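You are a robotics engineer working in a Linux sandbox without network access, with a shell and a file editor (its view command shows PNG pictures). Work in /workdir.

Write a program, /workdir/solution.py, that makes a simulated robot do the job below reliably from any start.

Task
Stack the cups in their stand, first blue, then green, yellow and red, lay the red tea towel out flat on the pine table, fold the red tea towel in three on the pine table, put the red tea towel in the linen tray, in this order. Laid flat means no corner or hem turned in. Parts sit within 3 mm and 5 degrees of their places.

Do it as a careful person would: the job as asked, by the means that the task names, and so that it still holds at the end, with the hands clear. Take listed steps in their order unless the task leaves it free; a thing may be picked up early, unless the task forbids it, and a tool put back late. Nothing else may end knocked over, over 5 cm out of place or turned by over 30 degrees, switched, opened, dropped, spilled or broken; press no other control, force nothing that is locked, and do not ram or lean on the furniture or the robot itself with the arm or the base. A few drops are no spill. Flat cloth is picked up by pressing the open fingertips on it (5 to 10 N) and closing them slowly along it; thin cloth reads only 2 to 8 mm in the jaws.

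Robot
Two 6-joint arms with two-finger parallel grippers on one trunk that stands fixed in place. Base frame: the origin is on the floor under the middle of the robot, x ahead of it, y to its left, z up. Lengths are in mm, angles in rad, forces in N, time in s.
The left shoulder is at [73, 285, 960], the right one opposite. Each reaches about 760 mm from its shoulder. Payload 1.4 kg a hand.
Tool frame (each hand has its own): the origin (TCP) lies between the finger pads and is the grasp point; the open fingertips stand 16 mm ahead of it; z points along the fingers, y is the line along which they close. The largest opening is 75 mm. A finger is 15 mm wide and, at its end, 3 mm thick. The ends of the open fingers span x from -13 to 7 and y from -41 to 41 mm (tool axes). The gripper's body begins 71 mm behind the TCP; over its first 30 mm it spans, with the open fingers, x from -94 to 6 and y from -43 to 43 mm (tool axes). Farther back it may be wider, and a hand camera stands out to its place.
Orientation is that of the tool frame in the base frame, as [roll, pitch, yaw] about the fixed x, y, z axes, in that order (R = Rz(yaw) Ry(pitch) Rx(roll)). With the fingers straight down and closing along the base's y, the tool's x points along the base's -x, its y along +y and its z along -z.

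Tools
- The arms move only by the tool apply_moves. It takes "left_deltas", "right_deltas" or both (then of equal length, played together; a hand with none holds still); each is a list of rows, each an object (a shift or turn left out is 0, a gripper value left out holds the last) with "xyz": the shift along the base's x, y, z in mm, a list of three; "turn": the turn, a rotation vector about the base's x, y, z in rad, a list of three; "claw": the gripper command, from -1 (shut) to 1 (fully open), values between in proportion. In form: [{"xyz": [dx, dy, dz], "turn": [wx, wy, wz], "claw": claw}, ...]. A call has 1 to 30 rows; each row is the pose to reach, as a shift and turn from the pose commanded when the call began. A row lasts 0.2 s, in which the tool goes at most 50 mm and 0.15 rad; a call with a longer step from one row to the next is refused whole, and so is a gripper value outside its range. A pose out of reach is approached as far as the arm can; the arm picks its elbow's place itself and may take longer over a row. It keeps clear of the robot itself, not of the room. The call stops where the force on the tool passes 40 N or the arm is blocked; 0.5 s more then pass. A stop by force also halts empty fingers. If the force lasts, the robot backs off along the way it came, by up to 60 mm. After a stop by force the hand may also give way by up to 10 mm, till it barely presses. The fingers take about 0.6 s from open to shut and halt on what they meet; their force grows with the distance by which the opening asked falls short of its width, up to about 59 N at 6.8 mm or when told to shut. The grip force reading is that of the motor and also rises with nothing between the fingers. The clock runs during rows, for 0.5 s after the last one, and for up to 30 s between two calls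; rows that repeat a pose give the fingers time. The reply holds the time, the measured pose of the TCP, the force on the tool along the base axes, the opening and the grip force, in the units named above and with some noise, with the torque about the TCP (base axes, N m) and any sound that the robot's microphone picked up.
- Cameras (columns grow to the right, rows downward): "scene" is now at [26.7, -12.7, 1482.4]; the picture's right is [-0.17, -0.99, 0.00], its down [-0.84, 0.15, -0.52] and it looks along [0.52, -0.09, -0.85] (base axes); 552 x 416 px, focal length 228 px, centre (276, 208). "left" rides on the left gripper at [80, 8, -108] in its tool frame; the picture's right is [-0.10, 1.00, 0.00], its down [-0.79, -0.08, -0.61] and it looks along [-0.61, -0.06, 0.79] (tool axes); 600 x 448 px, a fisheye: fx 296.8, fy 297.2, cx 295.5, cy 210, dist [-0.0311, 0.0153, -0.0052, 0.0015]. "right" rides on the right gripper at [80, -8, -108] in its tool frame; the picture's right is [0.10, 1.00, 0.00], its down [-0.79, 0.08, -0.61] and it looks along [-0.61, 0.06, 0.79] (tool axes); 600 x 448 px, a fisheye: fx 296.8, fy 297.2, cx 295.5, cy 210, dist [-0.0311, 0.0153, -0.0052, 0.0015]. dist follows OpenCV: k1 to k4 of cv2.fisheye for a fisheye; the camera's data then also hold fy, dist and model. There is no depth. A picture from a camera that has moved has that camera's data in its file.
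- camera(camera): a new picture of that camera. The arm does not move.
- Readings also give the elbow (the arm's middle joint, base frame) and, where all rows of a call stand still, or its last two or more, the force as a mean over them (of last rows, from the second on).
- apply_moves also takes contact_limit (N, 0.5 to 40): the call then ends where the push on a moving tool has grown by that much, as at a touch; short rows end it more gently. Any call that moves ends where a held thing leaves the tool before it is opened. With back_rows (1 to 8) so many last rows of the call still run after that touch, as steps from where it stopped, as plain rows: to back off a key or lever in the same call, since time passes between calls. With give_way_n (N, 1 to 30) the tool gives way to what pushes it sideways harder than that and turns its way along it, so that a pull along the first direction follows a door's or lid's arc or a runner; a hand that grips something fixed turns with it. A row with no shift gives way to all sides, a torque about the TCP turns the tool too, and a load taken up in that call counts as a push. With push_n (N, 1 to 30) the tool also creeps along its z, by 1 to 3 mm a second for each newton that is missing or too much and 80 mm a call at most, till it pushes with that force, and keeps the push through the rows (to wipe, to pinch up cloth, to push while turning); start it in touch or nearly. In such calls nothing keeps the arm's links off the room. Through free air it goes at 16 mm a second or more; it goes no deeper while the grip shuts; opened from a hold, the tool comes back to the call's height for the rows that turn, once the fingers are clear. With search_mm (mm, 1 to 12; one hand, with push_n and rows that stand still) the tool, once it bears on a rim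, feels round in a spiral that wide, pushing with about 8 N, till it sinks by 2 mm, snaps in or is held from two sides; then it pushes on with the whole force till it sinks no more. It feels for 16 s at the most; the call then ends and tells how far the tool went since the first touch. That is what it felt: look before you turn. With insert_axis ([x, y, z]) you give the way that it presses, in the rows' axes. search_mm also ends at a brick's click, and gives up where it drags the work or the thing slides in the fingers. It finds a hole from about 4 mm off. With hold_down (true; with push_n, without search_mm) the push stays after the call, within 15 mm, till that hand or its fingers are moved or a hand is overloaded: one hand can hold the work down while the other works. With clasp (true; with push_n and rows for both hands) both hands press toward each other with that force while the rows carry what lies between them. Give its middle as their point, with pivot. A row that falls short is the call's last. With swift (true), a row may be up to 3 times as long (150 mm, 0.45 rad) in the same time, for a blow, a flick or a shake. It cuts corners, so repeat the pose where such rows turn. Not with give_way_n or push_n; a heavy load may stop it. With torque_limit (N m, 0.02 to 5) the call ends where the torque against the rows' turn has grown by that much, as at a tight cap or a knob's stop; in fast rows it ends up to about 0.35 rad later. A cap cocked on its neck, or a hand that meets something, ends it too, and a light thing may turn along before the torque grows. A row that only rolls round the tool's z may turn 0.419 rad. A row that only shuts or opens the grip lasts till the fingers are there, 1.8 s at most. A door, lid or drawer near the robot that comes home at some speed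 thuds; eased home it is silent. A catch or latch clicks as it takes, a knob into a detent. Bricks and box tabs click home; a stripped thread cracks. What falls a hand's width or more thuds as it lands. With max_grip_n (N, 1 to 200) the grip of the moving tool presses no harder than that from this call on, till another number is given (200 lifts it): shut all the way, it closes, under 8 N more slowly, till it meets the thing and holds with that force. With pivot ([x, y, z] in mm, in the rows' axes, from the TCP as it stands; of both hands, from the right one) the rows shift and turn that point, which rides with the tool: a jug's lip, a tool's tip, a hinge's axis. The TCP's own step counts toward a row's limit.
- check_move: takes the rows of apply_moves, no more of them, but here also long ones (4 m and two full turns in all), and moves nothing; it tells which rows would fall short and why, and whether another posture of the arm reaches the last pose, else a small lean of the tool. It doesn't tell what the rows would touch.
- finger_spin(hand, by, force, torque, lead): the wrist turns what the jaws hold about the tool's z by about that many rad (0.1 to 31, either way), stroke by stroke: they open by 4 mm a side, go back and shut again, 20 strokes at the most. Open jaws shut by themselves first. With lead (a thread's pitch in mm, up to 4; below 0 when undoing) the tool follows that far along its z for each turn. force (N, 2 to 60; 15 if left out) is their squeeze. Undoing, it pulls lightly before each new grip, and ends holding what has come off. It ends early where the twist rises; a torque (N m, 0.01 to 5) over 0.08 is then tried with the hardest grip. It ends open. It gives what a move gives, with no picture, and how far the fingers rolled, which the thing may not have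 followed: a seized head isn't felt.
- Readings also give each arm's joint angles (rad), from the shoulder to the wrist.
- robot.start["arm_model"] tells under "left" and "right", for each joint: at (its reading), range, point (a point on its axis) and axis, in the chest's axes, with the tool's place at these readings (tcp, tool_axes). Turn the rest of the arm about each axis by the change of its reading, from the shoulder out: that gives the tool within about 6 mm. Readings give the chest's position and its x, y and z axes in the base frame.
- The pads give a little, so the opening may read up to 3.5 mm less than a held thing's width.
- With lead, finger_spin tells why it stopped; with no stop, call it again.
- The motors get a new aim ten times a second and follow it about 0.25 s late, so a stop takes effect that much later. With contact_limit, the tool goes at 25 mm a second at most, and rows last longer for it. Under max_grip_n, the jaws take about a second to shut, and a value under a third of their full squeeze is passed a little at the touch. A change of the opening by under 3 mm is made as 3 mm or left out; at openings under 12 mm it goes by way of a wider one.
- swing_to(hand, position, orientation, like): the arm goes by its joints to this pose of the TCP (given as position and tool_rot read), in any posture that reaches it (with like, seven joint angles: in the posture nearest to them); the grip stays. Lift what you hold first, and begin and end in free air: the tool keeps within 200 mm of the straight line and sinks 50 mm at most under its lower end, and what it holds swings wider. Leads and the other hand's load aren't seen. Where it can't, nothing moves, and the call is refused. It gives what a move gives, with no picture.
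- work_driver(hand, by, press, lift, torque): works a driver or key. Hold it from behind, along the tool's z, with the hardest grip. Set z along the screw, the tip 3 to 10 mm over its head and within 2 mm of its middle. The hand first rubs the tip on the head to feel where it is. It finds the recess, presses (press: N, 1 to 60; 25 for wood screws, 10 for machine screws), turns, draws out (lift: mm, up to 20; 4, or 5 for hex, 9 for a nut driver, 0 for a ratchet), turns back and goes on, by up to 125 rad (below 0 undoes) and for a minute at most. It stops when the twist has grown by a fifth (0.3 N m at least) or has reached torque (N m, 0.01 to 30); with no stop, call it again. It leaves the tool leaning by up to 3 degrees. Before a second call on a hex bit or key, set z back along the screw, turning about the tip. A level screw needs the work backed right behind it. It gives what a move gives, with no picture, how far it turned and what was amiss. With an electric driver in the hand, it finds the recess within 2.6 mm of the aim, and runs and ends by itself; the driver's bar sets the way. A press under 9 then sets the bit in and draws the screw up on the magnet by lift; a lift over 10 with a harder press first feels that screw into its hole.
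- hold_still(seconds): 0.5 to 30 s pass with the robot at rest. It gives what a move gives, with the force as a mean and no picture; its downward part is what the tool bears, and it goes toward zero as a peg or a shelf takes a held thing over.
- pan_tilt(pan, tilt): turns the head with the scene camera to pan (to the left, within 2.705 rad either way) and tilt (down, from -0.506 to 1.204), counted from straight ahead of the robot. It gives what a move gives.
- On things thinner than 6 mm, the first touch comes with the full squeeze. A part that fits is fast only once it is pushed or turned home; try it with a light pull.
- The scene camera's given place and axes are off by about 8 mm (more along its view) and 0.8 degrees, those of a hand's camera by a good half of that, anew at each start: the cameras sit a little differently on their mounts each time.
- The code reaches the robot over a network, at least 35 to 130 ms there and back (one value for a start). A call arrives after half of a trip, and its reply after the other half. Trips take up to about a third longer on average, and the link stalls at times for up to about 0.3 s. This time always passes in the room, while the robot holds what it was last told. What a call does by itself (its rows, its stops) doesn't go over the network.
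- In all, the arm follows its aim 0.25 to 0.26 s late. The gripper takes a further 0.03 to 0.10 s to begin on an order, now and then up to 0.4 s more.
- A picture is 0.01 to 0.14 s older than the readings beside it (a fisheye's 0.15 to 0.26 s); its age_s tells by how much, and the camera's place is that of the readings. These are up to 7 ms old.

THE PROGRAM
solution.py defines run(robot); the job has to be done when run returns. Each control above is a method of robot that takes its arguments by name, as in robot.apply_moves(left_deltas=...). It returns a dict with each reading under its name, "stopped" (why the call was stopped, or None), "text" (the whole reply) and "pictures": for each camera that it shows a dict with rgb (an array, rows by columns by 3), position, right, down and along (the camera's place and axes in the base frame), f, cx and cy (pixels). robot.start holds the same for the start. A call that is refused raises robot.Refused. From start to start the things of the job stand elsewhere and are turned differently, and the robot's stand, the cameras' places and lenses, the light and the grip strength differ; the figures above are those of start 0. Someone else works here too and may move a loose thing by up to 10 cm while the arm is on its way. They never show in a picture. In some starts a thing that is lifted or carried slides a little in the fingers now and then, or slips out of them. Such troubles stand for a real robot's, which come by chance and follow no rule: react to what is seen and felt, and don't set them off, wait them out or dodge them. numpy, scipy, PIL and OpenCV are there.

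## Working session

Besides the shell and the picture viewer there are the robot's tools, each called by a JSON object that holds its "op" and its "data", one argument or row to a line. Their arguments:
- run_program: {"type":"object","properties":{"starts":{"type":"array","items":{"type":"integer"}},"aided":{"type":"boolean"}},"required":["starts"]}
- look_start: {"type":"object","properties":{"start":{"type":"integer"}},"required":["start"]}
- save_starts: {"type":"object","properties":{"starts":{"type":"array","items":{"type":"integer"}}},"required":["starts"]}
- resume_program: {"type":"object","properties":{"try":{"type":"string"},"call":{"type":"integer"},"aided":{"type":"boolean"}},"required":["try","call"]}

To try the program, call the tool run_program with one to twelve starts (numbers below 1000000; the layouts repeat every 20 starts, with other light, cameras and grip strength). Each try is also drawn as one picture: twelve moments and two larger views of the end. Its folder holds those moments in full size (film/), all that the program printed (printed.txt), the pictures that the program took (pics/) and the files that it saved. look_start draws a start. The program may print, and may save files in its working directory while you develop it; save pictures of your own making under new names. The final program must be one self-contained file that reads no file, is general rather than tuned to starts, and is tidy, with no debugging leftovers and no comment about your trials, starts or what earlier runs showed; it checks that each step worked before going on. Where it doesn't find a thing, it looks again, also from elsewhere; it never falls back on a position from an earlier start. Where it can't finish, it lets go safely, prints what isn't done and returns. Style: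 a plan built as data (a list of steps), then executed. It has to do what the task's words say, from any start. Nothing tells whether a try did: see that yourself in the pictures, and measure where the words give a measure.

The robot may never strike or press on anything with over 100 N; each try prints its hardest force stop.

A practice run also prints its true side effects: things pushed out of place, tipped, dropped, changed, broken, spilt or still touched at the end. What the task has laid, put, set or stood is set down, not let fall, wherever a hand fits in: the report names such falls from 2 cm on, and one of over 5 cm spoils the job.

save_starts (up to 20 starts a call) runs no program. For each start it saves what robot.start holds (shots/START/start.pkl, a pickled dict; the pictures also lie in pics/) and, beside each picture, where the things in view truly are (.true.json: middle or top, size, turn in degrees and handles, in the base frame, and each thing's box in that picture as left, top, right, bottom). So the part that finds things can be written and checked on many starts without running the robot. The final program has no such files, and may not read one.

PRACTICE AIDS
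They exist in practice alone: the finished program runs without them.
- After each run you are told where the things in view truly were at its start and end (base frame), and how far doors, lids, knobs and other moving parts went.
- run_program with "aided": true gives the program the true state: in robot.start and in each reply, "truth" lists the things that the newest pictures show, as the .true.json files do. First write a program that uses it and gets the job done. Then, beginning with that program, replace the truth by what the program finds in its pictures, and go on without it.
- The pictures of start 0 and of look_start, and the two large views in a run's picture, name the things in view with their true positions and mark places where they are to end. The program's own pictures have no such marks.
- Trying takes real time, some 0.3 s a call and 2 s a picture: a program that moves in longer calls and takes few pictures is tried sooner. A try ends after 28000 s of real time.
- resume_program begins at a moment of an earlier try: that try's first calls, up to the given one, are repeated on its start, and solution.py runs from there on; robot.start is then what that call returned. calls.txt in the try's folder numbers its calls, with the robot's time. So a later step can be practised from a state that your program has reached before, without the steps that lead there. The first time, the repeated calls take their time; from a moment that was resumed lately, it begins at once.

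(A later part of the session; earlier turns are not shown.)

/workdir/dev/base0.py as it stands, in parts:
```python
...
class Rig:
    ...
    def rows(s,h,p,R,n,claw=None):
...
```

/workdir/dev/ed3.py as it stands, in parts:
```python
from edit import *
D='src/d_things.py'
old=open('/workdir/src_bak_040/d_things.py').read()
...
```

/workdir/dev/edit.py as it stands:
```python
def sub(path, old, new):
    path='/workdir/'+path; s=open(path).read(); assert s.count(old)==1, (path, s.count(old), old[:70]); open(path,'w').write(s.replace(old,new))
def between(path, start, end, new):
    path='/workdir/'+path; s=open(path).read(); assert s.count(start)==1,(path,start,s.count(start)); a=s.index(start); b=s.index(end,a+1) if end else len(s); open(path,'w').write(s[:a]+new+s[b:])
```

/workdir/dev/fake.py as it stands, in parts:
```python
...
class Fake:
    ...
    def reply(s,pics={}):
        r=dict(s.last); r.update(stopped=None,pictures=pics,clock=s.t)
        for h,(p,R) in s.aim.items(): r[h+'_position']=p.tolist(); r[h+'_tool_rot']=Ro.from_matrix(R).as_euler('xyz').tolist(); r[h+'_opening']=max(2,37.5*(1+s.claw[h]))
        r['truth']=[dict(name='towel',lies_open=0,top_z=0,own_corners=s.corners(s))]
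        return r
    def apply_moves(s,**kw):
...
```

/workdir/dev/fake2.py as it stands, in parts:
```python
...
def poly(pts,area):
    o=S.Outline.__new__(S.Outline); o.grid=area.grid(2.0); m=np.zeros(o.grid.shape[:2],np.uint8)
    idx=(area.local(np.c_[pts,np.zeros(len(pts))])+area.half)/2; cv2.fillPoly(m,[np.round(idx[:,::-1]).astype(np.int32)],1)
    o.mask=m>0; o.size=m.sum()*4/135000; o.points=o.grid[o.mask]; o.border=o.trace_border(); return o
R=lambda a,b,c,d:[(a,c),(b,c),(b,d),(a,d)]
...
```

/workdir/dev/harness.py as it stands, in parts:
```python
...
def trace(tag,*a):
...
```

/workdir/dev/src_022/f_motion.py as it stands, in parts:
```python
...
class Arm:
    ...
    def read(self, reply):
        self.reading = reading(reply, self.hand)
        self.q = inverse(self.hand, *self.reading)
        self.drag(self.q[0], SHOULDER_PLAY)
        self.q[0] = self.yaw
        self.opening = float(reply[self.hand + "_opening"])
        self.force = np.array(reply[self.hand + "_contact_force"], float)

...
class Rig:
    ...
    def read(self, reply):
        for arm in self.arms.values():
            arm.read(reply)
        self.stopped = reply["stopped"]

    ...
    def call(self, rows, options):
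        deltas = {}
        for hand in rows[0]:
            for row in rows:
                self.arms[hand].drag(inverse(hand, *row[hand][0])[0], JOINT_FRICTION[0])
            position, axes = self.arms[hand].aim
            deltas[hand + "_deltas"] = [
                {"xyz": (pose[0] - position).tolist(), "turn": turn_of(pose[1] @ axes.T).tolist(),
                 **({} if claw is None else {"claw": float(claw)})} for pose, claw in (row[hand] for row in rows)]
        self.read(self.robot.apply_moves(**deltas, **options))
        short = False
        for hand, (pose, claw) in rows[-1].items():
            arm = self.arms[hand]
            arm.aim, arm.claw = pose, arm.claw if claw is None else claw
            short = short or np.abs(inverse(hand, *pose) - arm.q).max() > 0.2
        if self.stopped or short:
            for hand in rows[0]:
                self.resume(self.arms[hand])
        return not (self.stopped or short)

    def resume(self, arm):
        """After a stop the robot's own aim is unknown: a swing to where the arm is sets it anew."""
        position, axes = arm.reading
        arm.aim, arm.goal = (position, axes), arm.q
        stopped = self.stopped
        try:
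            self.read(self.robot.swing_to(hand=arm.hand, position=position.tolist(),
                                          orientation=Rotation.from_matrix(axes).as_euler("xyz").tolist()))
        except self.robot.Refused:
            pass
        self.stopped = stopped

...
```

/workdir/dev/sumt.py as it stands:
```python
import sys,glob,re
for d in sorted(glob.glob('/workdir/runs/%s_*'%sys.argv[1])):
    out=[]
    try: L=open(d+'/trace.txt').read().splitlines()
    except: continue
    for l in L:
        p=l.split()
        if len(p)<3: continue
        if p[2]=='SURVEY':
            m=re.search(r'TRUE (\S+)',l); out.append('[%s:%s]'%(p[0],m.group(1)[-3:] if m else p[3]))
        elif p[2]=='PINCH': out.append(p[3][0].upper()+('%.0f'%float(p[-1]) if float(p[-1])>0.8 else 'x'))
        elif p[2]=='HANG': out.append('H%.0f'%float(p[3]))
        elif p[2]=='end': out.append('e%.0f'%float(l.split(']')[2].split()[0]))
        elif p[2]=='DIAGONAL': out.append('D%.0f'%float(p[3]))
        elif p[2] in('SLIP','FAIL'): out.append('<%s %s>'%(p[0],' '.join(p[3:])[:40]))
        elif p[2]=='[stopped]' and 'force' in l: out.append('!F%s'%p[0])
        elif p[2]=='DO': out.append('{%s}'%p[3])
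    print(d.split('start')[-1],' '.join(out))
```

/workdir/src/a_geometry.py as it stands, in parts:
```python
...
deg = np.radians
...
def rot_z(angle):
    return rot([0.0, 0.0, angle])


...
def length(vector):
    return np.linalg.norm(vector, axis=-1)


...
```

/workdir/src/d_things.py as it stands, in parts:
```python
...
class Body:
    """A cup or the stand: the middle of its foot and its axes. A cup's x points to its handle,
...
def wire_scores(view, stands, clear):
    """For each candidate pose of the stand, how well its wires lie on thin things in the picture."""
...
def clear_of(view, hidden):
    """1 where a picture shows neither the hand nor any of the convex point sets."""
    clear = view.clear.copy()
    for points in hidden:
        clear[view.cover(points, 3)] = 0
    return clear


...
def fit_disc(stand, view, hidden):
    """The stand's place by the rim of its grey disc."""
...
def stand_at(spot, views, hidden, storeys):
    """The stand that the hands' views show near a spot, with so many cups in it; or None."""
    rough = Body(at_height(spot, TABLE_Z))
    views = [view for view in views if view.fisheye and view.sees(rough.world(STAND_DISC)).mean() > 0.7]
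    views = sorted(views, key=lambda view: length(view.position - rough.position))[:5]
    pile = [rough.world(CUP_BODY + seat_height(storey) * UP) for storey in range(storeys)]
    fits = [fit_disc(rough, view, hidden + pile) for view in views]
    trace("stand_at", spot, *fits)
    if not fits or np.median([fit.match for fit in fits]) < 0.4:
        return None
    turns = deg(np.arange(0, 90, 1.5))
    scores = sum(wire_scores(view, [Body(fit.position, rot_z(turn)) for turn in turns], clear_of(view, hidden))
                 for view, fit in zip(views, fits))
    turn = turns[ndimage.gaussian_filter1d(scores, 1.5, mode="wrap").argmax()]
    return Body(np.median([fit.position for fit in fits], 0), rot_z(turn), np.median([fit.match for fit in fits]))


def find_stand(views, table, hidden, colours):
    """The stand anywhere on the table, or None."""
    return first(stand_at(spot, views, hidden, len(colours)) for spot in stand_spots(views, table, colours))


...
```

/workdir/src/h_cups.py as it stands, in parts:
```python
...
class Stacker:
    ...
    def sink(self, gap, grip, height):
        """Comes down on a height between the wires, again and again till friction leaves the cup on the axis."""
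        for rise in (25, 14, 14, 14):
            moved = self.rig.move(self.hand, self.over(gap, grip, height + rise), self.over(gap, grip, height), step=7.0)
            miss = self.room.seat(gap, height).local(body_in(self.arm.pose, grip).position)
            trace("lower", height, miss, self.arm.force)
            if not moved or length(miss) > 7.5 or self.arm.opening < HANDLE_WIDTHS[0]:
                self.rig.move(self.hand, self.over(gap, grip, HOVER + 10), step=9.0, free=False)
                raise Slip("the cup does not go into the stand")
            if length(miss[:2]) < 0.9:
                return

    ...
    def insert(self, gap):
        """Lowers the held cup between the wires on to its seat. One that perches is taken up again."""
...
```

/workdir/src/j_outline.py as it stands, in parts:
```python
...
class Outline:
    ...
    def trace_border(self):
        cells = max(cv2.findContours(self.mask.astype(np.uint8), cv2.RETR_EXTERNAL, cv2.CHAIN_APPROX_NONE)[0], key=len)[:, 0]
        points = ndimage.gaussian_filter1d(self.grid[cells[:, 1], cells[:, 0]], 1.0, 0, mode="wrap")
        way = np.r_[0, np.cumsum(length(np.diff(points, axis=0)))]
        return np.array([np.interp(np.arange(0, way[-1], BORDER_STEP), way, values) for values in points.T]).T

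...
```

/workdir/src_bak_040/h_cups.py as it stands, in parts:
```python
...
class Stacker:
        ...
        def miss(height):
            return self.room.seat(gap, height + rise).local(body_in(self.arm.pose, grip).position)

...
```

```bash
cd /workdir; python3 - <<'E'
import sys; sys.path.insert(0,'dev')
from edit import *
between('src/d_things.py','    fits = [fit_disc(rough, view, hidden + pile) for view in views]','def find_stand(','''    fits = [(fit_disc(rough, view, hidden + pile), view) for view in views]
    trace("stand_at", spot, *[fit for fit, _ in fits])
    best = max((fit.match for fit, _ in fits), default=0.0)
    if best < 0.5:
        return None
    fits = [(fit, view) for fit, view in fits if fit.match > best / 2]
    turns = deg(np.arange(0, 90, 1.5))
    scores = sum(wire_scores(view, [Body(fit.position, rot_z(turn)) for turn in turns], clear_of(view, hidden)) for fit, view in fits)
    turn = turns[ndimage.gaussian_filter1d(scores, 1.5, mode="wrap").argmax()]
    return Body(np.median([fit.position for fit, _ in fits], 0), rot_z(turn), best)


''')
sub('src/f_motion.py','''        self.read(self.robot.apply_moves(**deltas, **options))
''','''        reply = self.robot.apply_moves(**deltas, **options)
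        self.read(reply)
''')
sub('src/f_motion.py','''        if self.stopped or short:
            for hand in rows[0]:
                self.resume(self.arms[hand])
''','''        for hand in rows[0]:
            if self.stopped or short or hand + " hand out of reach" in reply["text"]:
                self.resume(self.arms[hand])
''')
sub('src/f_motion.py','"""After a stop the robot\'s own aim is unknown: a swing to where the arm is sets it anew."""','"""After a stop or a row that fell short the robot\'s own aim is unknown:\n        a swing to where the arm is sets it anew."""')
sub('src/h_cups.py','if not moved or length(miss) > 7.5 or self.arm.opening','if not moved or max(length(miss[:2]), miss[2]) > 7.5 or self.arm.opening')
E
grep -n "def stand_at" -A24 src/d_things.py; cat dev/edit.py; python3 dev/sumt.py 039 | cut -c1-400
```

```text
475:def stand_at(spot, views, hidden, storeys):
476-    """The stand that the hands' views show near a spot, with so many cups in it; or None."""
477-    rough = Body(at_height(spot, TABLE_Z))
478-    views = [view for view in views if view.fisheye and view.sees(rough.world(STAND_DISC)).mean() > 0.7]
479-    views = sorted(views, key=lambda view: length(view.position - rough.position))[:5]
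480-    pile = [rough.world(CUP_BODY + seat_height(storey) * UP) for storey in range(storeys)]
481-    fits = [(fit_disc(rough, view, hidden + pile), view) for view in views]
482-    trace("stand_at", spot, *[fit for fit, _ in fits])
483-    best = max((fit.match for fit, _ in fits), default=0.0)
484-    if best < 0.5:
485-        return None
486-    fits = [(fit, view) for fit, view in fits if fit.match > best / 2]
487-    turns = deg(np.arange(0, 90, 1.5))
488-    scores = sum(wire_scores(view, [Body(fit.position, rot_z(turn)) for turn in turns], clear_of(view, hidden)) for fit, view in fits)
489-    turn = turns[ndimage.gaussian_filter1d(scores, 1.5, mode="wrap").argmax()]
490-    return Body(np.median([fit.position for fit, _ in fits], 0), rot_z(turn), best)
491-
492-
493-def find_stand(views, table, hidden, colours):
494-    """The stand anywhere on the table, or None."""
495-    return first(stand_at(spot, views, hidden, len(colours)) for spot in stand_spots(views, table, colours))
496-
497-
498-def find_slab(view, image, table, half, top):
499-    """The board or the tray: the rectangle of its size that the image fills best."""
def sub(path, old, new):
    path='/workdir/'+path; s=open(path).read(); assert s.count(old)==1, (path, s.count(old), old[:70]); open(path,'w').write(s.replace(old,new))
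def between(path, start, end, new):
    path='/workdir/'+path; s=open(path).read(); assert s.count(start)==1,(path,start,s.count(start)); a=s.index(start); b=s.index(end,a+1) if end else len(s); open(path,'w').write(s[:a]+new+s[b:])
140 <32 the yellow cup is not where it was> <58 the fingers missed the yellow cup> [206:.22] {crown} L3 [218:.23] R2 [228:.25] L2 D470 [247:.39] e337 {crown} L3 [259:.26] R9 [269:.17] L4 D350 [286:.25] R5 D401 [303:.38] e109 {crown} L2 [315:.34] R4 [325:.21] L2 D374 [343:.31] R2 D440 [361:.49] e339 {crown} L2 [373:.38] R3 [383:.22] L3 D467 [402:.42] e338 {crown} L3 [414:.27] R2 [424:.25] L3 D462 [
141 [173:.19] {crown} L7 [185:.21] R2 [195:.16] L3 D306 [212:.26] R2 D457 [231:.58] e280 {toward} L2 R3 H223 [249:.63] e276 {away} L2 R2 H225 [269:.00] [270:.00] L2 R2 [296:.37] [297:.37] L5 [315:.36]
142 <44 the blue cup is not where it was> <131 the green cup is not seen on its seat> <205 the red cup does not go into the stand> [253:.19] {crown} L4 [265:.25] R2 [275:.28] L2 D485 [295:.46] e270 {crown} L3 [307:.30] R3 [317:.23] L4 D407 [334:.34] e247 {toward} L2 R2 H226 [354:.63] e278 {away} L2 R2 H216 [373:.96] e279 {mend} [382:.96] e282 {toward} L2 R2 H226 [401:.53] e277 {away} L3 R2 H222 [4
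143 <32 the yellow cup is not where it was> <133 the yellow cup is not where it was> <160 the yellow cup is not where it was> <187 the yellow cup is not where it was> <214 the yellow cup is not where it was> [292:.21] {crown} L5 [304:.20] R3 [314:.20] L3 D440 [332:.28] {crown} L2 [344:.28] R2 [354:.36] L2 D436 [372:.47] e234 {toward} L2 R2 H231 [393:.66] e279 {away} L2 R2 H215 [412:.98] e280 {mend
144 [200:.20] {crown} L4 [212:.24] R2 [222:.37] L3 D490 [242:.28] {crown} L2 [254:.17] R2 [264:.22] L2 D384 [282:.38] R2 D465 [301:.59] e328 {crown} L2 [313:.34] R2 [323:.20] L2 D364 [340:.23] R2 D438 [358:.53] e222 {crown} L2 [370:.41] R2 [380:.28] L2 D492 [400:.45] e238 {toward} L2 R2 H208 [419:.46] e200 {crown} L2 [431:.19] R2 [441:.27] L3 D443 [459:.42] e206 {crown} L2 [471:.36] R2 [481:.27] L
145 [157:.24] {crown} L3 [169:.21] R5 [179:.11] L3 <186 the right hand cannot reach [579. -63. 9> [192:.19] {crown} L3 [204:.21] Rx R2 [223:.39] L2 D492 [243:.46] e246 {toward} L2 R2 H236 [263:.65] e283 {away} L2 R2 H219 [282:.00] [283:.00] L2 R2 [309:.37] [310:.37] L4 [327:.37]
146 [84:.23] L4 [118:.17] L7 [152:.19] L8 [186:.15] L3 [220:.16] L6 [254:.16] L9 [288:.16] L7 [322:.17] L4 [356:.17] L5 [390:.17] L6 [424:.17] L5 [457:.14] {crown} L8 [469:.18] R2 [479:.18] L3 D296 [496:.23] R5 D387 [514:.17] L4 D361 <528 no two opposite corners were found> [535:.16] {crown} L6 [547:.19] R2 [557:.26] L2 D443 [575:.40] e320 {crown} L3 [587:.25] R2 [597:.31] L2 D499 [617:.53] e254 {
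147 <37 the fingers missed the blue cup> [191:.18] {crown} L4 [203:.26] R2 [213:.25] L2 D495 [233:.39] e338 {crown} L2 [245:.30] R2 [255:.23] L8 D493 [275:.47] e249 {toward} L2 R6 H206 [294:.68] e282 {away} L2 R3 H212 [313:.99] [314:.99] L2 R2 [340:.37] [341:.37] L4 [359:.34]
148 <32 the blue cup is not where it was> <57 the blue cup is not where it was> <80 the blue cup is not where it was> <128 the blue cup does not go into the stand> <216 the green cup is not where it was> [328:.19] {crown} L3 [340:.24] R4 [350:.17] L3 D330 [367:.17] R2 D392 [385:.21] L3 D392 <400 no two opposite corners were found> [407:.14] {crown} L4 [419:.28] R4 [429:.22] Lx L2 D444 [463:.42] e2
149 <174 the yellow cup is not where it was> <201 the yellow cup is not where it was> <228 the yellow cup is not where it was> <295 the stand is not where it was> <331 the stand is not where it was> <367 the stand is not where it was> <404 the stand is not where it was> <440 the red cup has slipped in the fingers> <476 the right hand was stopped on its way> <544 the red cup is not where it was> <5
150 <45 the blue cup is not where it was> <68 the blue cup is not where it was> <115 the blue cup does not go into the stand> [251:.18] {crown} L3 [263:.27] R2 [273:.28] L4 D460 [292:.47] e253 {toward} L3 R3 H206 [311:.68] e285 {away} L2 R2 H216 [330:.99] e284 {mend} [346:.97] e276 {mend} [355:.98] e285 {mend} [364:.98] e285 {mend} [375:.98] [376:.98] L2 Rx R3 [414:.36] [415:.36] L4 [432:.31] [433
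151 <144 the red cup is not where it was> [192:.21] {crown} L4 [204:.22] R2 [215:.21] L2 D488 [235:.46] e339 {crown} L2 [247:.26] R4 [257:.18] L2 D432 [275:.46] e256 {toward} L2 R2 H235 [296:.43] e245 {away} <299 the towel is not where it was> [303:.43] e243 {away} L2 R2 H217 [324:.87] e262 {crown} L2 [336:.27] R2 [346:.27] L2 D464 [365:.48] e274 {toward} L2 R2 H221 [385:.56] e273 {away} L2 R2 H21
```

```bash
cd /workdir; grep -n "trace(\|err(\|truth_text\|_tb\|as slip\|^ *self.rig.look(" src/*.py | grep -v "^[^:]*:[0-9]*: *trace(" | cut -c1-170; sed -n 1,40p src/a_geometry.py
```

```text
src/g_worker.py:91:        for colour, cup in room.cups.items(): trace("found", colour, cup, cup.sure)
src/h_cups.py:273:            raise Slip("the %s cup has slipped in the fingers" % colour)
src/h_cups.py:436:            except Slip as slip:
src/i_pinching.py:184:        for hand in spots: trace("PINCH", hand, opening, force, bool(feeds), "roll %.0f lean %.0f elbow %.2f" % (np.degrees(self.arms[hand].q[5]), n
src/k_towel.py:226:            self.rig.look("scene")
src/k_towel.py:253:        self.rig.look("scene")
src/k_towel.py:343:            except Slip as slip:
src/k_towel.py:371:        self.rig.look("scene")
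src/k_towel.py:382:        self.rig.look("left")
src/k_towel.py:406:        self.rig.look("scene")
src/k_towel.py:420:            except Slip as slip:
"""Stack four cups in their stand, then spread, fold and put away a tea towel.

Lengths are in mm and angles in rad. "World" poses are the robot's readings corrected by a
calibration that the program makes against the table at the start of the job.
"""
from collections import deque
from contextlib import suppress
from dataclasses import dataclass, field, replace
from functools import lru_cache, partial, wraps
from itertools import combinations, product
from typing import Callable, NamedTuple

import cv2
import numpy as np
from scipy import ndimage
from scipy.optimize import least_squares
from scipy.spatial.distance import cdist
from scipy.spatial.transform import Rotation

HANDS = ("left", "right")
UP = np.array([0.0, 0.0, 1.0])
deg = np.radians


class Failure(Exception):
    """A step could not be done."""


class Slip(Failure):
    """A thing was not where it was thought to be, or did not stay in the fingers; worth another try."""


# ---------------------------------------------------------------- geometry

def rot(vector):
    return cv2.Rodrigues(np.asarray(vector, float))[0]


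def rot_z(angle):
    return rot([0.0, 0.0, angle])
```

```bash
cd /workdir; sed -i -E 's/^( *)self\.rig\.look\(("[a-z]+")\)$/\1trace("peek", self.rig.look(\2))/' src/k_towel.py; cat > dev/strip.py <<'E'
"""src/*.py without the traces -> the given file; reports names that are never used."""
import glob,re,sys,ast,collections
text=''.join(open(f).read() for f in sorted(glob.glob('/workdir/src/[a-y]*.py')))
out=[l for l in text.split('\n') if not re.match(r'\s*(for [^:]*: )?trace\(',l)]
text='\n'.join(out).replace('except Slip as slip','except Slip')
assert 'trace(' not in text.replace('trace_border(','')
tree=ast.parse(text)
loads=collections.Counter()
for n in ast.walk(tree):
    if isinstance(n,ast.Name) and isinstance(n.ctx,ast.Load): loads[n.id]+=1
    if isinstance(n,ast.Attribute) and isinstance(n.ctx,ast.Load): loads[n.attr]+=1
    if isinstance(n,ast.keyword): loads[n.arg]+=1
for n in ast.walk(tree):
    if isinstance(n,(ast.FunctionDef,ast.ClassDef)) and not loads[n.name] and not n.name.startswith('__') and n.name!='run': print('unused def',n.name,n.lineno)
    if isinstance(n,ast.Attribute) and isinstance(n.ctx,ast.Store) and not loads[n.attr]: print('unused attr',n.attr,n.lineno)
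    if isinstance(n,(ast.Import,ast.ImportFrom)):
        for a in n.names:
            if not loads[(a.asname or a.name)]: print('unused import',a.name)
    if isinstance(n,ast.FunctionDef):
        used={m.id for m in ast.walk(n) if isinstance(m,ast.Name) and isinstance(m.ctx,ast.Load)}
        for m in ast.walk(n):
            if isinstance(m,ast.Name) and isinstance(m.ctx,ast.Store) and m.id not in used and m.id!='_': print('unused local',m.id,m.lineno)
        for a in n.args.args:
            if a.arg not in used and a.arg not in('self','_'): print('unused arg',a.arg,n.name)
for n in tree.body:
    if isinstance(n,ast.Assign):
        for m in ast.walk(n):
            if isinstance(m,ast.Name) and isinstance(m.ctx,ast.Store) and not loads[m.id] and m.id!='_': print('unused const',m.id,m.lineno)
import builtins
defined=set(dir(builtins))|{m.id for m in ast.walk(tree) if isinstance(m,ast.Name) and isinstance(m.ctx,ast.Store)}|{m.name for m in ast.walk(tree) if isinstance(m,(ast.FunctionDef,ast.ClassDef,ast.ExceptHandler))}|{m.arg for m in ast.walk(tree) if isinstance(m,ast.arg)}|{(a.asname or a.name) for m in ast.walk(tree) if isinstance(m,(ast.Import,ast.ImportFrom)) for a in m.names}
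for m in ast.walk(tree):
    if isinstance(m,ast.Name) and m.id not in defined: print('UNDEFINED',m.id,m.lineno)
for i,l in enumerate(text.split('\n')):
    if len(l)>135: print('long',i+1,len(l))
open(sys.argv[1],'w').write(text); print(len(out),'lines')
E
python3 dev/strip.py /tmp/clean.py
```

```text
unused def on_plane 228
unused const CUP_WALL 590
long 1905 139
2760 lines
```

```bash
cd /workdir; python3 dev/sumt.py 039 | sed 's/<[0-9]* the [a-z]* cup[^>]*> //g; s/<[0-9]* the stand[^>]*> //g' | cut -c1-1500; cat dev/sumt.py; cat dev/crowns.py; cat dev/pics.py
```

```text
140 <58 the fingers missed the yellow cup> [206:.22] {crown} L3 [218:.23] R2 [228:.25] L2 D470 [247:.39] e337 {crown} L3 [259:.26] R9 [269:.17] L4 D350 [286:.25] R5 D401 [303:.38] e109 {crown} L2 [315:.34] R4 [325:.21] L2 D374 [343:.31] R2 D440 [361:.49] e339 {crown} L2 [373:.38] R3 [383:.22] L3 D467 [402:.42] e338 {crown} L3 [414:.27] R2 [424:.25] L3 D462 [443:.48] e265 {crown} L2 [455:.29] R3 [465:.16] L4 D346 [482:.18] R3 D354 [499:.20] L2 D418 [516:.49] e339 {crown} L2 [528:.34] Rx R2 [549:.30] L2 D384 [567:.30] R4 D488 [587:.44] e218 {crown} L2 [599:.40] R2 [609:.28] L2 D463 [628:.39] e273 {toward} L2 R3 H211 [647:.44] e257 {away} L3 R2 <658 time limit>
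141 [173:.19] {crown} L7 [185:.21] R2 [195:.16] L3 D306 [212:.26] R2 D457 [231:.58] e280 {toward} L2 R3 H223 [249:.63] e276 {away} L2 R2 H225 [269:.00] [270:.00] L2 R2 [296:.37] [297:.37] L5 [315:.36]
142 [253:.19] {crown} L4 [265:.25] R2 [275:.28] L2 D485 [295:.46] e270 {crown} L3 [307:.30] R3 [317:.23] L4 D407 [334:.34] e247 {toward} L2 R2 H226 [354:.63] e278 {away} L2 R2 H216 [373:.96] e279 {mend} [382:.96] e282 {toward} L2 R2 H226 [401:.53] e277 {away} L3 R2 H222 [421:.97] e276 {toward} L3 R2 H225 [440:.53] e279 {away} L2 R3 H221 [460:.96] {mend} [469:.97] {mend} [478:.98] {mend} [487:.99] [488:.99] L2 R2 [514:.39] [515:.39] L4 [532:.37]
143 [292:.21] {crown} L5 [304:.20] R3 [314:.20] L3 D440 [332:.28] {crown} L2 [344:.28] R2 [354:.36] L2 D436 [372:.47] e234 {toward} L2 R2 H231 [393:.66] e279 {away} L2 R2 H215 [412:.98] e280 {mend} [421:.98] e278 {mend} [430:.99] e276 {mend} [439:.99] e278 {mend} <439 the right hand has no room to pinch> [440:.99] e277 {toward} L2 R2 H227 [459:.58] e265 {away} L2 R2 H220 [479:.00] [480:.00] L2 R2 [506:.38] [507:.38] L4 [524:.33]
144 [200:.20] {crown} L4 [212:.24] R2 [222:.37] L3 D490 [242:.28] {crown} L2 [254:.17] R2 [264:.22] L2 D384 [282:.38] R2 D465 [301:.59] e328 {crown} L2 [313:.34] R2 [323:.20] L2 D364 [340:.23] R2 D438 [358:.53] e222 {crown} L2 [370:.41] R2 [380:.28] L2 D492 [400:.45] e238 {toward} L2 R2 H208 [419:.46] e200 {crown} L2 [431:.19] R2 [441:.27] L3 D443 [459:.42] e206 {crown} L2 [471:.36] R2 [481:.27] L3 D392 [499:.19] R3 D363 [516:.17] L3 D346 <530 no two opposite corners were found> [537:.13] {crown} L8 [549:.29] R3 [559:.22] L2 D376 [577:.33] R3 D491 [597:.52] e249 {toward} L3 R2 H209 [616:.59] e251 {away} L3 R2 H188 [635:.94] e272 {mend} <650 time limit>
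145 [157:.24] {crown} L3 [169:.21] R5 [179:.11] L3 <186 the right hand cannot reach [579. -63. 9> [192:.19] {crown} L3 [204:.21] Rx R2 [223:.39] L2 D492 [243:.46] e246 {toward} L2 R2 H236 [263:.65] e283 {away} L2 R2 H219 [282:.00] [283:.00] L2 R2 [309:.37] [310:.37] L4 [327:.37]
146 [84:.23] L4 [118:.17] L7 [152:.19] L8 [186:.15] L3 [220:.16] L6 [254:.16] L9 [288:.16] L7 [322:.17] L4 [356:.17] L5 [390:.17] L6 [424:.17] L5 [457:.14] {crown} L8 [469:.18] R2 [479:.18] L3 D296 [496:.23] R5 D387 [514:.17] L4 D361 <528 no two opposite corners were found> [535:.16] {crown} L6 [547:.19] R2 [557:.26] L2 D443 [575:.40] e320 {crown} L3 [587:.25] R2 [597:.31] L2 D499 [617:.53] e254 {toward} L3 R3 H205 [636:.62] e284 {away} L2 R2 H204 [655:.97] e284 {mend} <664 the left hand has no room to wipe> [668:.95] e273 {toward} L2 R2 H230 [692:.54] e234 {away} L2 R2 H186 [712:.90] e280 {mend} [728:.92] e281 {toward} L2 R2 H228 <743 time limit>
147 <37 the fingers missed the blue cup> [191:.18] {crown} L4 [203:.26] R2 [213:.25] L2 D495 [233:.39] e338 {crown} L2 [245:.30] R2 [255:.23] L8 D493 [275:.47] e249 {toward} L2 R6 H206 [294:.68] e282 {away} L2 R3 H212 [313:.99] [314:.99] L2 R2 [340:.37] [341:.37] L4 [359:.34]
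148 [328:.19] {crown} L3 [340:.24] R4 [350:.17] L3 D330 [367:.17] R2 D392 [385:.21] L3 D392 <400 no two opposite corners were found> [407:.14] {crown} L4 [419:.28] R4 [429:.22] Lx L2 D444 [463:.42] e245 {toward} L2 R2 H211 [482:.50] e218 {crown} Lx L3 [504:.16] R6 [514:.12] <514 the left hand has no room to pinch> [521:.15] {crown} L7 [533:.21] R2 [543:.09] L3 <551 the right hand cannot reach [ 630. -111.> [557:.18] {crown} L8 [571:.38] R3 [581:.20] L3 D383 [599:.25] Rx R2 D435 [626:.58] e223 {toward} L2 R3 H178 [645:.60] e251 {away} L3 R2 H204 [665:.95] e277 {mend} [674:.98] e278 {mend} <676 the left hand has no room to wipe> [680:.98] e279 {toward} L2 R3 H220 [699:.57] e275 {away} L3 R2 H212 <711 time limit>
149 <476 the right hand was stopped on its way> [652:.21] {crown} L8 [664:.20] R2 [674:.26] L2 D460 [693:.47] e281 {toward} L3 R2 H227 [712:.56] e285 {away} L6 R9 H228 [732:.98] e287 {mend} [741:.00] [742:.00] L2 R2 [768:.44] [769:.44] {crown} L3 [781:.25] R3 [791:.14] L2 D314 [810:.22] R3 D382 [828:.20] L4 D460 <845 time limit>
150 [251:.18] {crown} L3 [263:.27] R2 [273:.28] L4 D460 [292:.47] e253 {toward} L3 R3 H206 [311:.68] e285 {away} L2 R2 H216 [330:.99] e284 {mend} [346:.97] e276 {mend} [355:.98] e285 {mend} [364:.98] e285 {mend} [375:.98] [376:.98] L2 Rx R3 [414:.36] [415:.36] L4 [432:.31] [433:.31] {crown} L2 [445:.42] R3 [455:.25] L3 D461 [474:.51] e271 {toward} L2 R3 H207 [492:.67] e282 {away} L3 R3 H217 [511:.89] e250 {toward} L2 R3 H190 [530:.45] e212 {crown} L2 [542:.19] R4 [552:.20] L2 D465 [571:.37] e338 {crown} L2 [583:.40] Rx R2 [602:.23] L7 D355 [619:.19] R2 D359 [636:.28] L4 D337 <650 no two opposite corners were found> [657:.15] {crown} L6 [669:.25] R3 [679:.24] L5 D358 [696:.18] R3 <704 time limit>
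151 [192:.21] {crown} L4 [204:.22] R2 [215:.21] L2 D488 [235:.46] e339 {crown} L2 [247:.26] R4 [257:.18] L2 D432 [275:.46] e256 {toward} L2 R2 H235 [296:.43] e245 {away} <299 the towel is not where it was> [303:.43] e243 {away} L2 R2 H217 [324:.87] e262 {crown} L2 [336:.27] R2 [346:.27] L2 D464 [365:.48] e274 {toward} L2 R2 H221 [385:.56] e273 {away} L2 R2 H215 [405:.99] [406:.99] L2 R2 [431:.35] [432:.35] {crown} L3 [444:.26] R3 [454:.27] L2 D467 [473:.49] e260 {toward} L2 R4 H186 [491:.61] e280 {away} L2 R2 H213 [511:.96] e282 {toward} L2 R2 H213 [529:.44] e272 {away} L2 R3 H195 [548:.95] e280 {mend} [557:.97] e292 {mend} [566:.94] e252 {mend} [582:.93] e251 {mend} [598:.90] e246 {toward} L2 Rx Rx R2 H148 [639:.28] {crown} L2 [651:.36] R2 [661:.21] L2 D331 <674 time limit>
import sys,glob,re
for d in sorted(glob.glob('/workdir/runs/%s_*'%sys.argv[1])):
    out=[]
    try: L=open(d+'/trace.txt').read().splitlines()
    except: continue
    for l in L:
        p=l.split()
        if len(p)<3: continue
        if p[2]=='SURVEY':
            m=re.search(r'TRUE (\S+)',l); out.append('[%s:%s]'%(p[0],m.group(1)[-3:] if m else p[3]))
        elif p[2]=='PINCH': out.append(p[3][0].upper()+('%.0f'%float(p[-1]) if float(p[-1])>0.8 else 'x'))
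        elif p[2]=='HANG': out.append('H%.0f'%float(p[3]))
        elif p[2]=='end': out.append('e%.0f'%float(l.split(']')[2].split()[0]))
        elif p[2]=='DIAGONAL': out.append('D%.0f'%float(p[3]))
        elif p[2] in('SLIP','FAIL'): out.append('<%s %s>'%(p[0],' '.join(p[3:])[:40]))
        elif p[2]=='[stopped]' and 'force' in l: out.append('!F%s'%p[0])
        elif p[2]=='DO': out.append('{%s}'%p[3])
    print(d.split('start')[-1],' '.join(out))
# crowns.py RUN [skip] : hanging diagonal and the crown as laid
import sys,re; sys.path.insert(0,'/workdir/dev')
from load import *
ims=[];lab=[]; skip=int(sys.argv[2]) if len(sys.argv)>2 else 0
for d in sorted(glob.glob('/workdir/runs/%s_*'%sys.argv[1])):
    run=d.split('/')[-1]; L=open(d+'/trace.txt').read().splitlines(); items=[]
    for i,l in enumerate(L):
        p=l.split()
        if len(p)>3 and p[2]=='DIAGONAL' and float(p[3])>400:
            nxt=[x for x in L[i+1:i+30] if ' SURVEY ' in x]
            if nxt: items.append((int(p[0])+1,int(nxt[0].split()[0]),float(p[3])))
    if not items: continue
    log,V,cal,table=cal_views(run,{n for it in items for n in it[:2]})
    for a,b,span in items:
        if a not in V or b not in V: continue
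        v=V[a]; c=v.project(np.array([table.centre[0]-23,table.centre[1]+130,1050.])); x,y=int(c[0]),int(c[1])
        im=cv2.copyMakeBorder(v.rgb[...,::-1],200,200,200,200,0)[y+200-90:y+200+70,x+200-130:x+200+130]; ims.append(cv2.resize(im,(390,240),interpolation=cv2.INTER_CUBIC)); lab.append('%s %d D%.0f'%(run[-3:],a,span))
        v=V[b]; ys=np.arange(480,-300,-2.); xs=np.arange(table.centre[0]+210,table.centre[0]-270,-2.)
        g=np.dstack([*np.meshgrid(xs,ys,indexing='ij'),np.full((len(xs),len(ys)),742.)]); px=v.project(g).astype(np.float32)
        im=cv2.remap(v.rgb[...,::-1],px[...,0],px[...,1],cv2.INTER_CUBIC).copy(); t=[t for t in v.truth or [] if 'towel' in t['name']]
        for k,c in enumerate(t[0]['own_corners'] if t else []):
            p=(int((ys[0]-c[1])/2),int((xs[0]-c[0])/2)); cv2.circle(im,p,3,(255,255,0),1); cv2.putText(im,str(k),(p[0]+3,p[1]-3),0,0.4,(255,255,0),1)
        ims.append(im); lab.append('%d'%b)
mont(ims[2*skip:2*skip+28],4,'/workdir/view/m.png',1,lab[2*skip:2*skip+28])
# pics.py cols scale RUN_startN:first-last ... : raw pictures
import sys; sys.path.insert(0,'/workdir/dev')
from load import *
ims=[];lab=[]
for a in sys.argv[3:]:
    run,calls=a.split(':'); S=set()
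    for c in calls.split(','):
        c=[int(x) for x in c.split('-')]; S|=set(range(c[0],c[-1]+1))
    log,V=load_views(run,S)
    for v in V: ims.append(cv2.resize(v.rgb[...,::-1],(600,448))); lab.append('%s %d %s'%(run[-3:],v.idx,v.name))
mont(ims,int(sys.argv[1]),'/workdir/view/m.png',float(sys.argv[2]),lab)
```

```bash
cd /workdir; cat dev/flat.py; sed -n '/^742 /,/^769 /p' runs/039_start149/trace.txt | cut -c1-230; python3 dev/flat.py 039_start149:742,768 039_start151:406,431 039_start150:376,414,432 039_start143:480,506,524 039_start142:514,532
```

```text
# flat.py RUN_startN:call,call ... : plan views of scene pictures
import sys; sys.path.insert(0,'/workdir/dev')
from load import *
ims=[];lab=[]
for a in sys.argv[1:]:
    run,calls=a.split(':'); calls=[int(c) for c in calls.split(',')]
    log,V,cal,table=cal_views(run,set(calls))
    for i,v in V.items():
        if v.fisheye: continue
        o=Outline(v,Slab(table.centre,table.yaw,table.half+30,CLOTH_Z)); c=o.rectangle().centre
        ys=np.arange(c[1]+190,c[1]-190,-1.); xs=np.arange(c[0]+260,c[0]-260,-1.)
        g=np.dstack([*np.meshgrid(xs,ys,indexing='ij'),np.full((len(xs),len(ys)),742.)]); px=v.project(g).astype(np.float32)
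        im=cv2.remap(v.rgb[...,::-1],px[...,0],px[...,1],cv2.INTER_CUBIC).copy()
        t=[t for t in v.truth or [] if 'towel' in t['name']]; s=''
        if t:
            for k,c in enumerate(t[0]['own_corners']):
                p=(int((ys[0]-c[1])),int((xs[0]-c[0]))); cv2.circle(im,p,3,(255,255,0),1); cv2.putText(im,str(k),(p[0]+3,p[1]-3),0,0.4,(255,255,0),1)
            s=' %.2f'%t[0]['lies_open']
        ims.append(im); lab.append('%s %d%s sz %.3f sh %.0f'%(run[-3:],i,s,o.size,o.shortfall(TOWEL_HALF)))
mont(ims,4,'/workdir/view/m.png',1,lab)
742 1275s tinge [ 539.3 -204.5  740. ] [0.44, 0.21]
742 1275s standspots [[-7.  -0.3  0. ]]
742 1275s SURVEY 0.96 [448. 298.] 5.8 148.01 lane 88.0 TRUE 1.00 top 748 [[247,-52,745],[683,-53,741],[692,238,741],[247,237,741]] sides [436 291 445 289]
745 1285s sharpen left [241.2 244.4 742. ] [-2.7 -4.4  0. ]
746 1285s sharpen right [239.3 -53.6 742. ] [-0.6  6.4  0. ]
749 1289s pressed pos [387.4 212.9 763.3] err [-0.3  0.2  1.1] rot [0.  0.2 0.5] F [ 0.3  1.2 13. ] open 45.9 pos [386.3 -17.6 760.8] err [-2.   0.3 -1.8] rot [0.4 0.5 0.2] F [ 1.5  1.3 11.9] open 45.6
750 1291s pinched pos [384.1 211.6 762.8] err [-3.6 -1.2  0.6] rot [-0.5  1.   0.4] F [-1.3  0.7 13.8] open 1.9 pos [384.5 -18.3 760.7] err [-3.7 -0.4 -1.9] rot [0.3 0.9 0.2] F [ 0.1  0.7 11.1] open 2.1
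751 1293s PINCH left 46.0 9.0 False roll -95 lean 7 elbow 2.14 1.9
751 1293s PINCH right 46.0 9.0 False roll -46 lean 7 elbow 1.40 2.1
754 1296s sharpen left [470.9 242.9 742. ] [-7.2  3.8  0. ]
755 1296s sharpen right [469.1 -55.  742. ] [ 0.2 13.6  0. ]
755 1296s far TRUE 0.45 top 914 [[288,-50,774],[471,-46,741],[470,245,741],[292,235,786]] sides [186 291 184 285]
757 1298s sharpen left [463.8 246.7 742. ] [0.2 2.4 0. ]
758 1298s sharpen right [469.3 -41.4 742. ] [-2.6 -3.2  0. ]
758 1298s far TRUE 0.43 top 864 [[297,-48,741],[470,-46,741],[470,245,741],[296,239,742]] sides [173 291 174 287]
760 1300s sharpen left [464.  249.1 742. ] [1.4 0.8 0. ]
761 1300s sharpen right [466.7 -44.6 742. ] [1.8 1.  0. ]
761 1300s far TRUE 0.43 top 806 [[287,-48,741],[470,-46,741],[470,246,741],[278,241,741]] sides [183 292 192 289]
762 1303s laid pos [448.8 218.4 770.9] err [ 2.1 -1.8  0.7] rot [-0.3 -0.2  0.2] F [-3.4 -0.7  1.2] open 1.9 pos [446.3 -10.8 771.8] err [-2.8  0.4  0.9] rot [0.4 0.4 0.3] F [-3.2 -3.1 -0.2] open 2.1
768 1314s tinge [ 539.3 -204.5  740. ] [0.39, 0.24]
768 1314s standspots [[-7.  -0.3  0. ]]
768 1314s SURVEY 0.41 [192.  299.8] 258.77 20.07 lane 88.0 TRUE 0.44 top 763 [[324,-44,744],[508,-43,741],[507,250,741],[324,247,741]] sides [184 293 183 291]
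768 1314s TROUBLE fold the towel in three the towel is not folded in three 
768 1314s DONE clear the hands
769 1314s tinge [ 539.3 -204.5  740. ] [0.39, 0.19]
```

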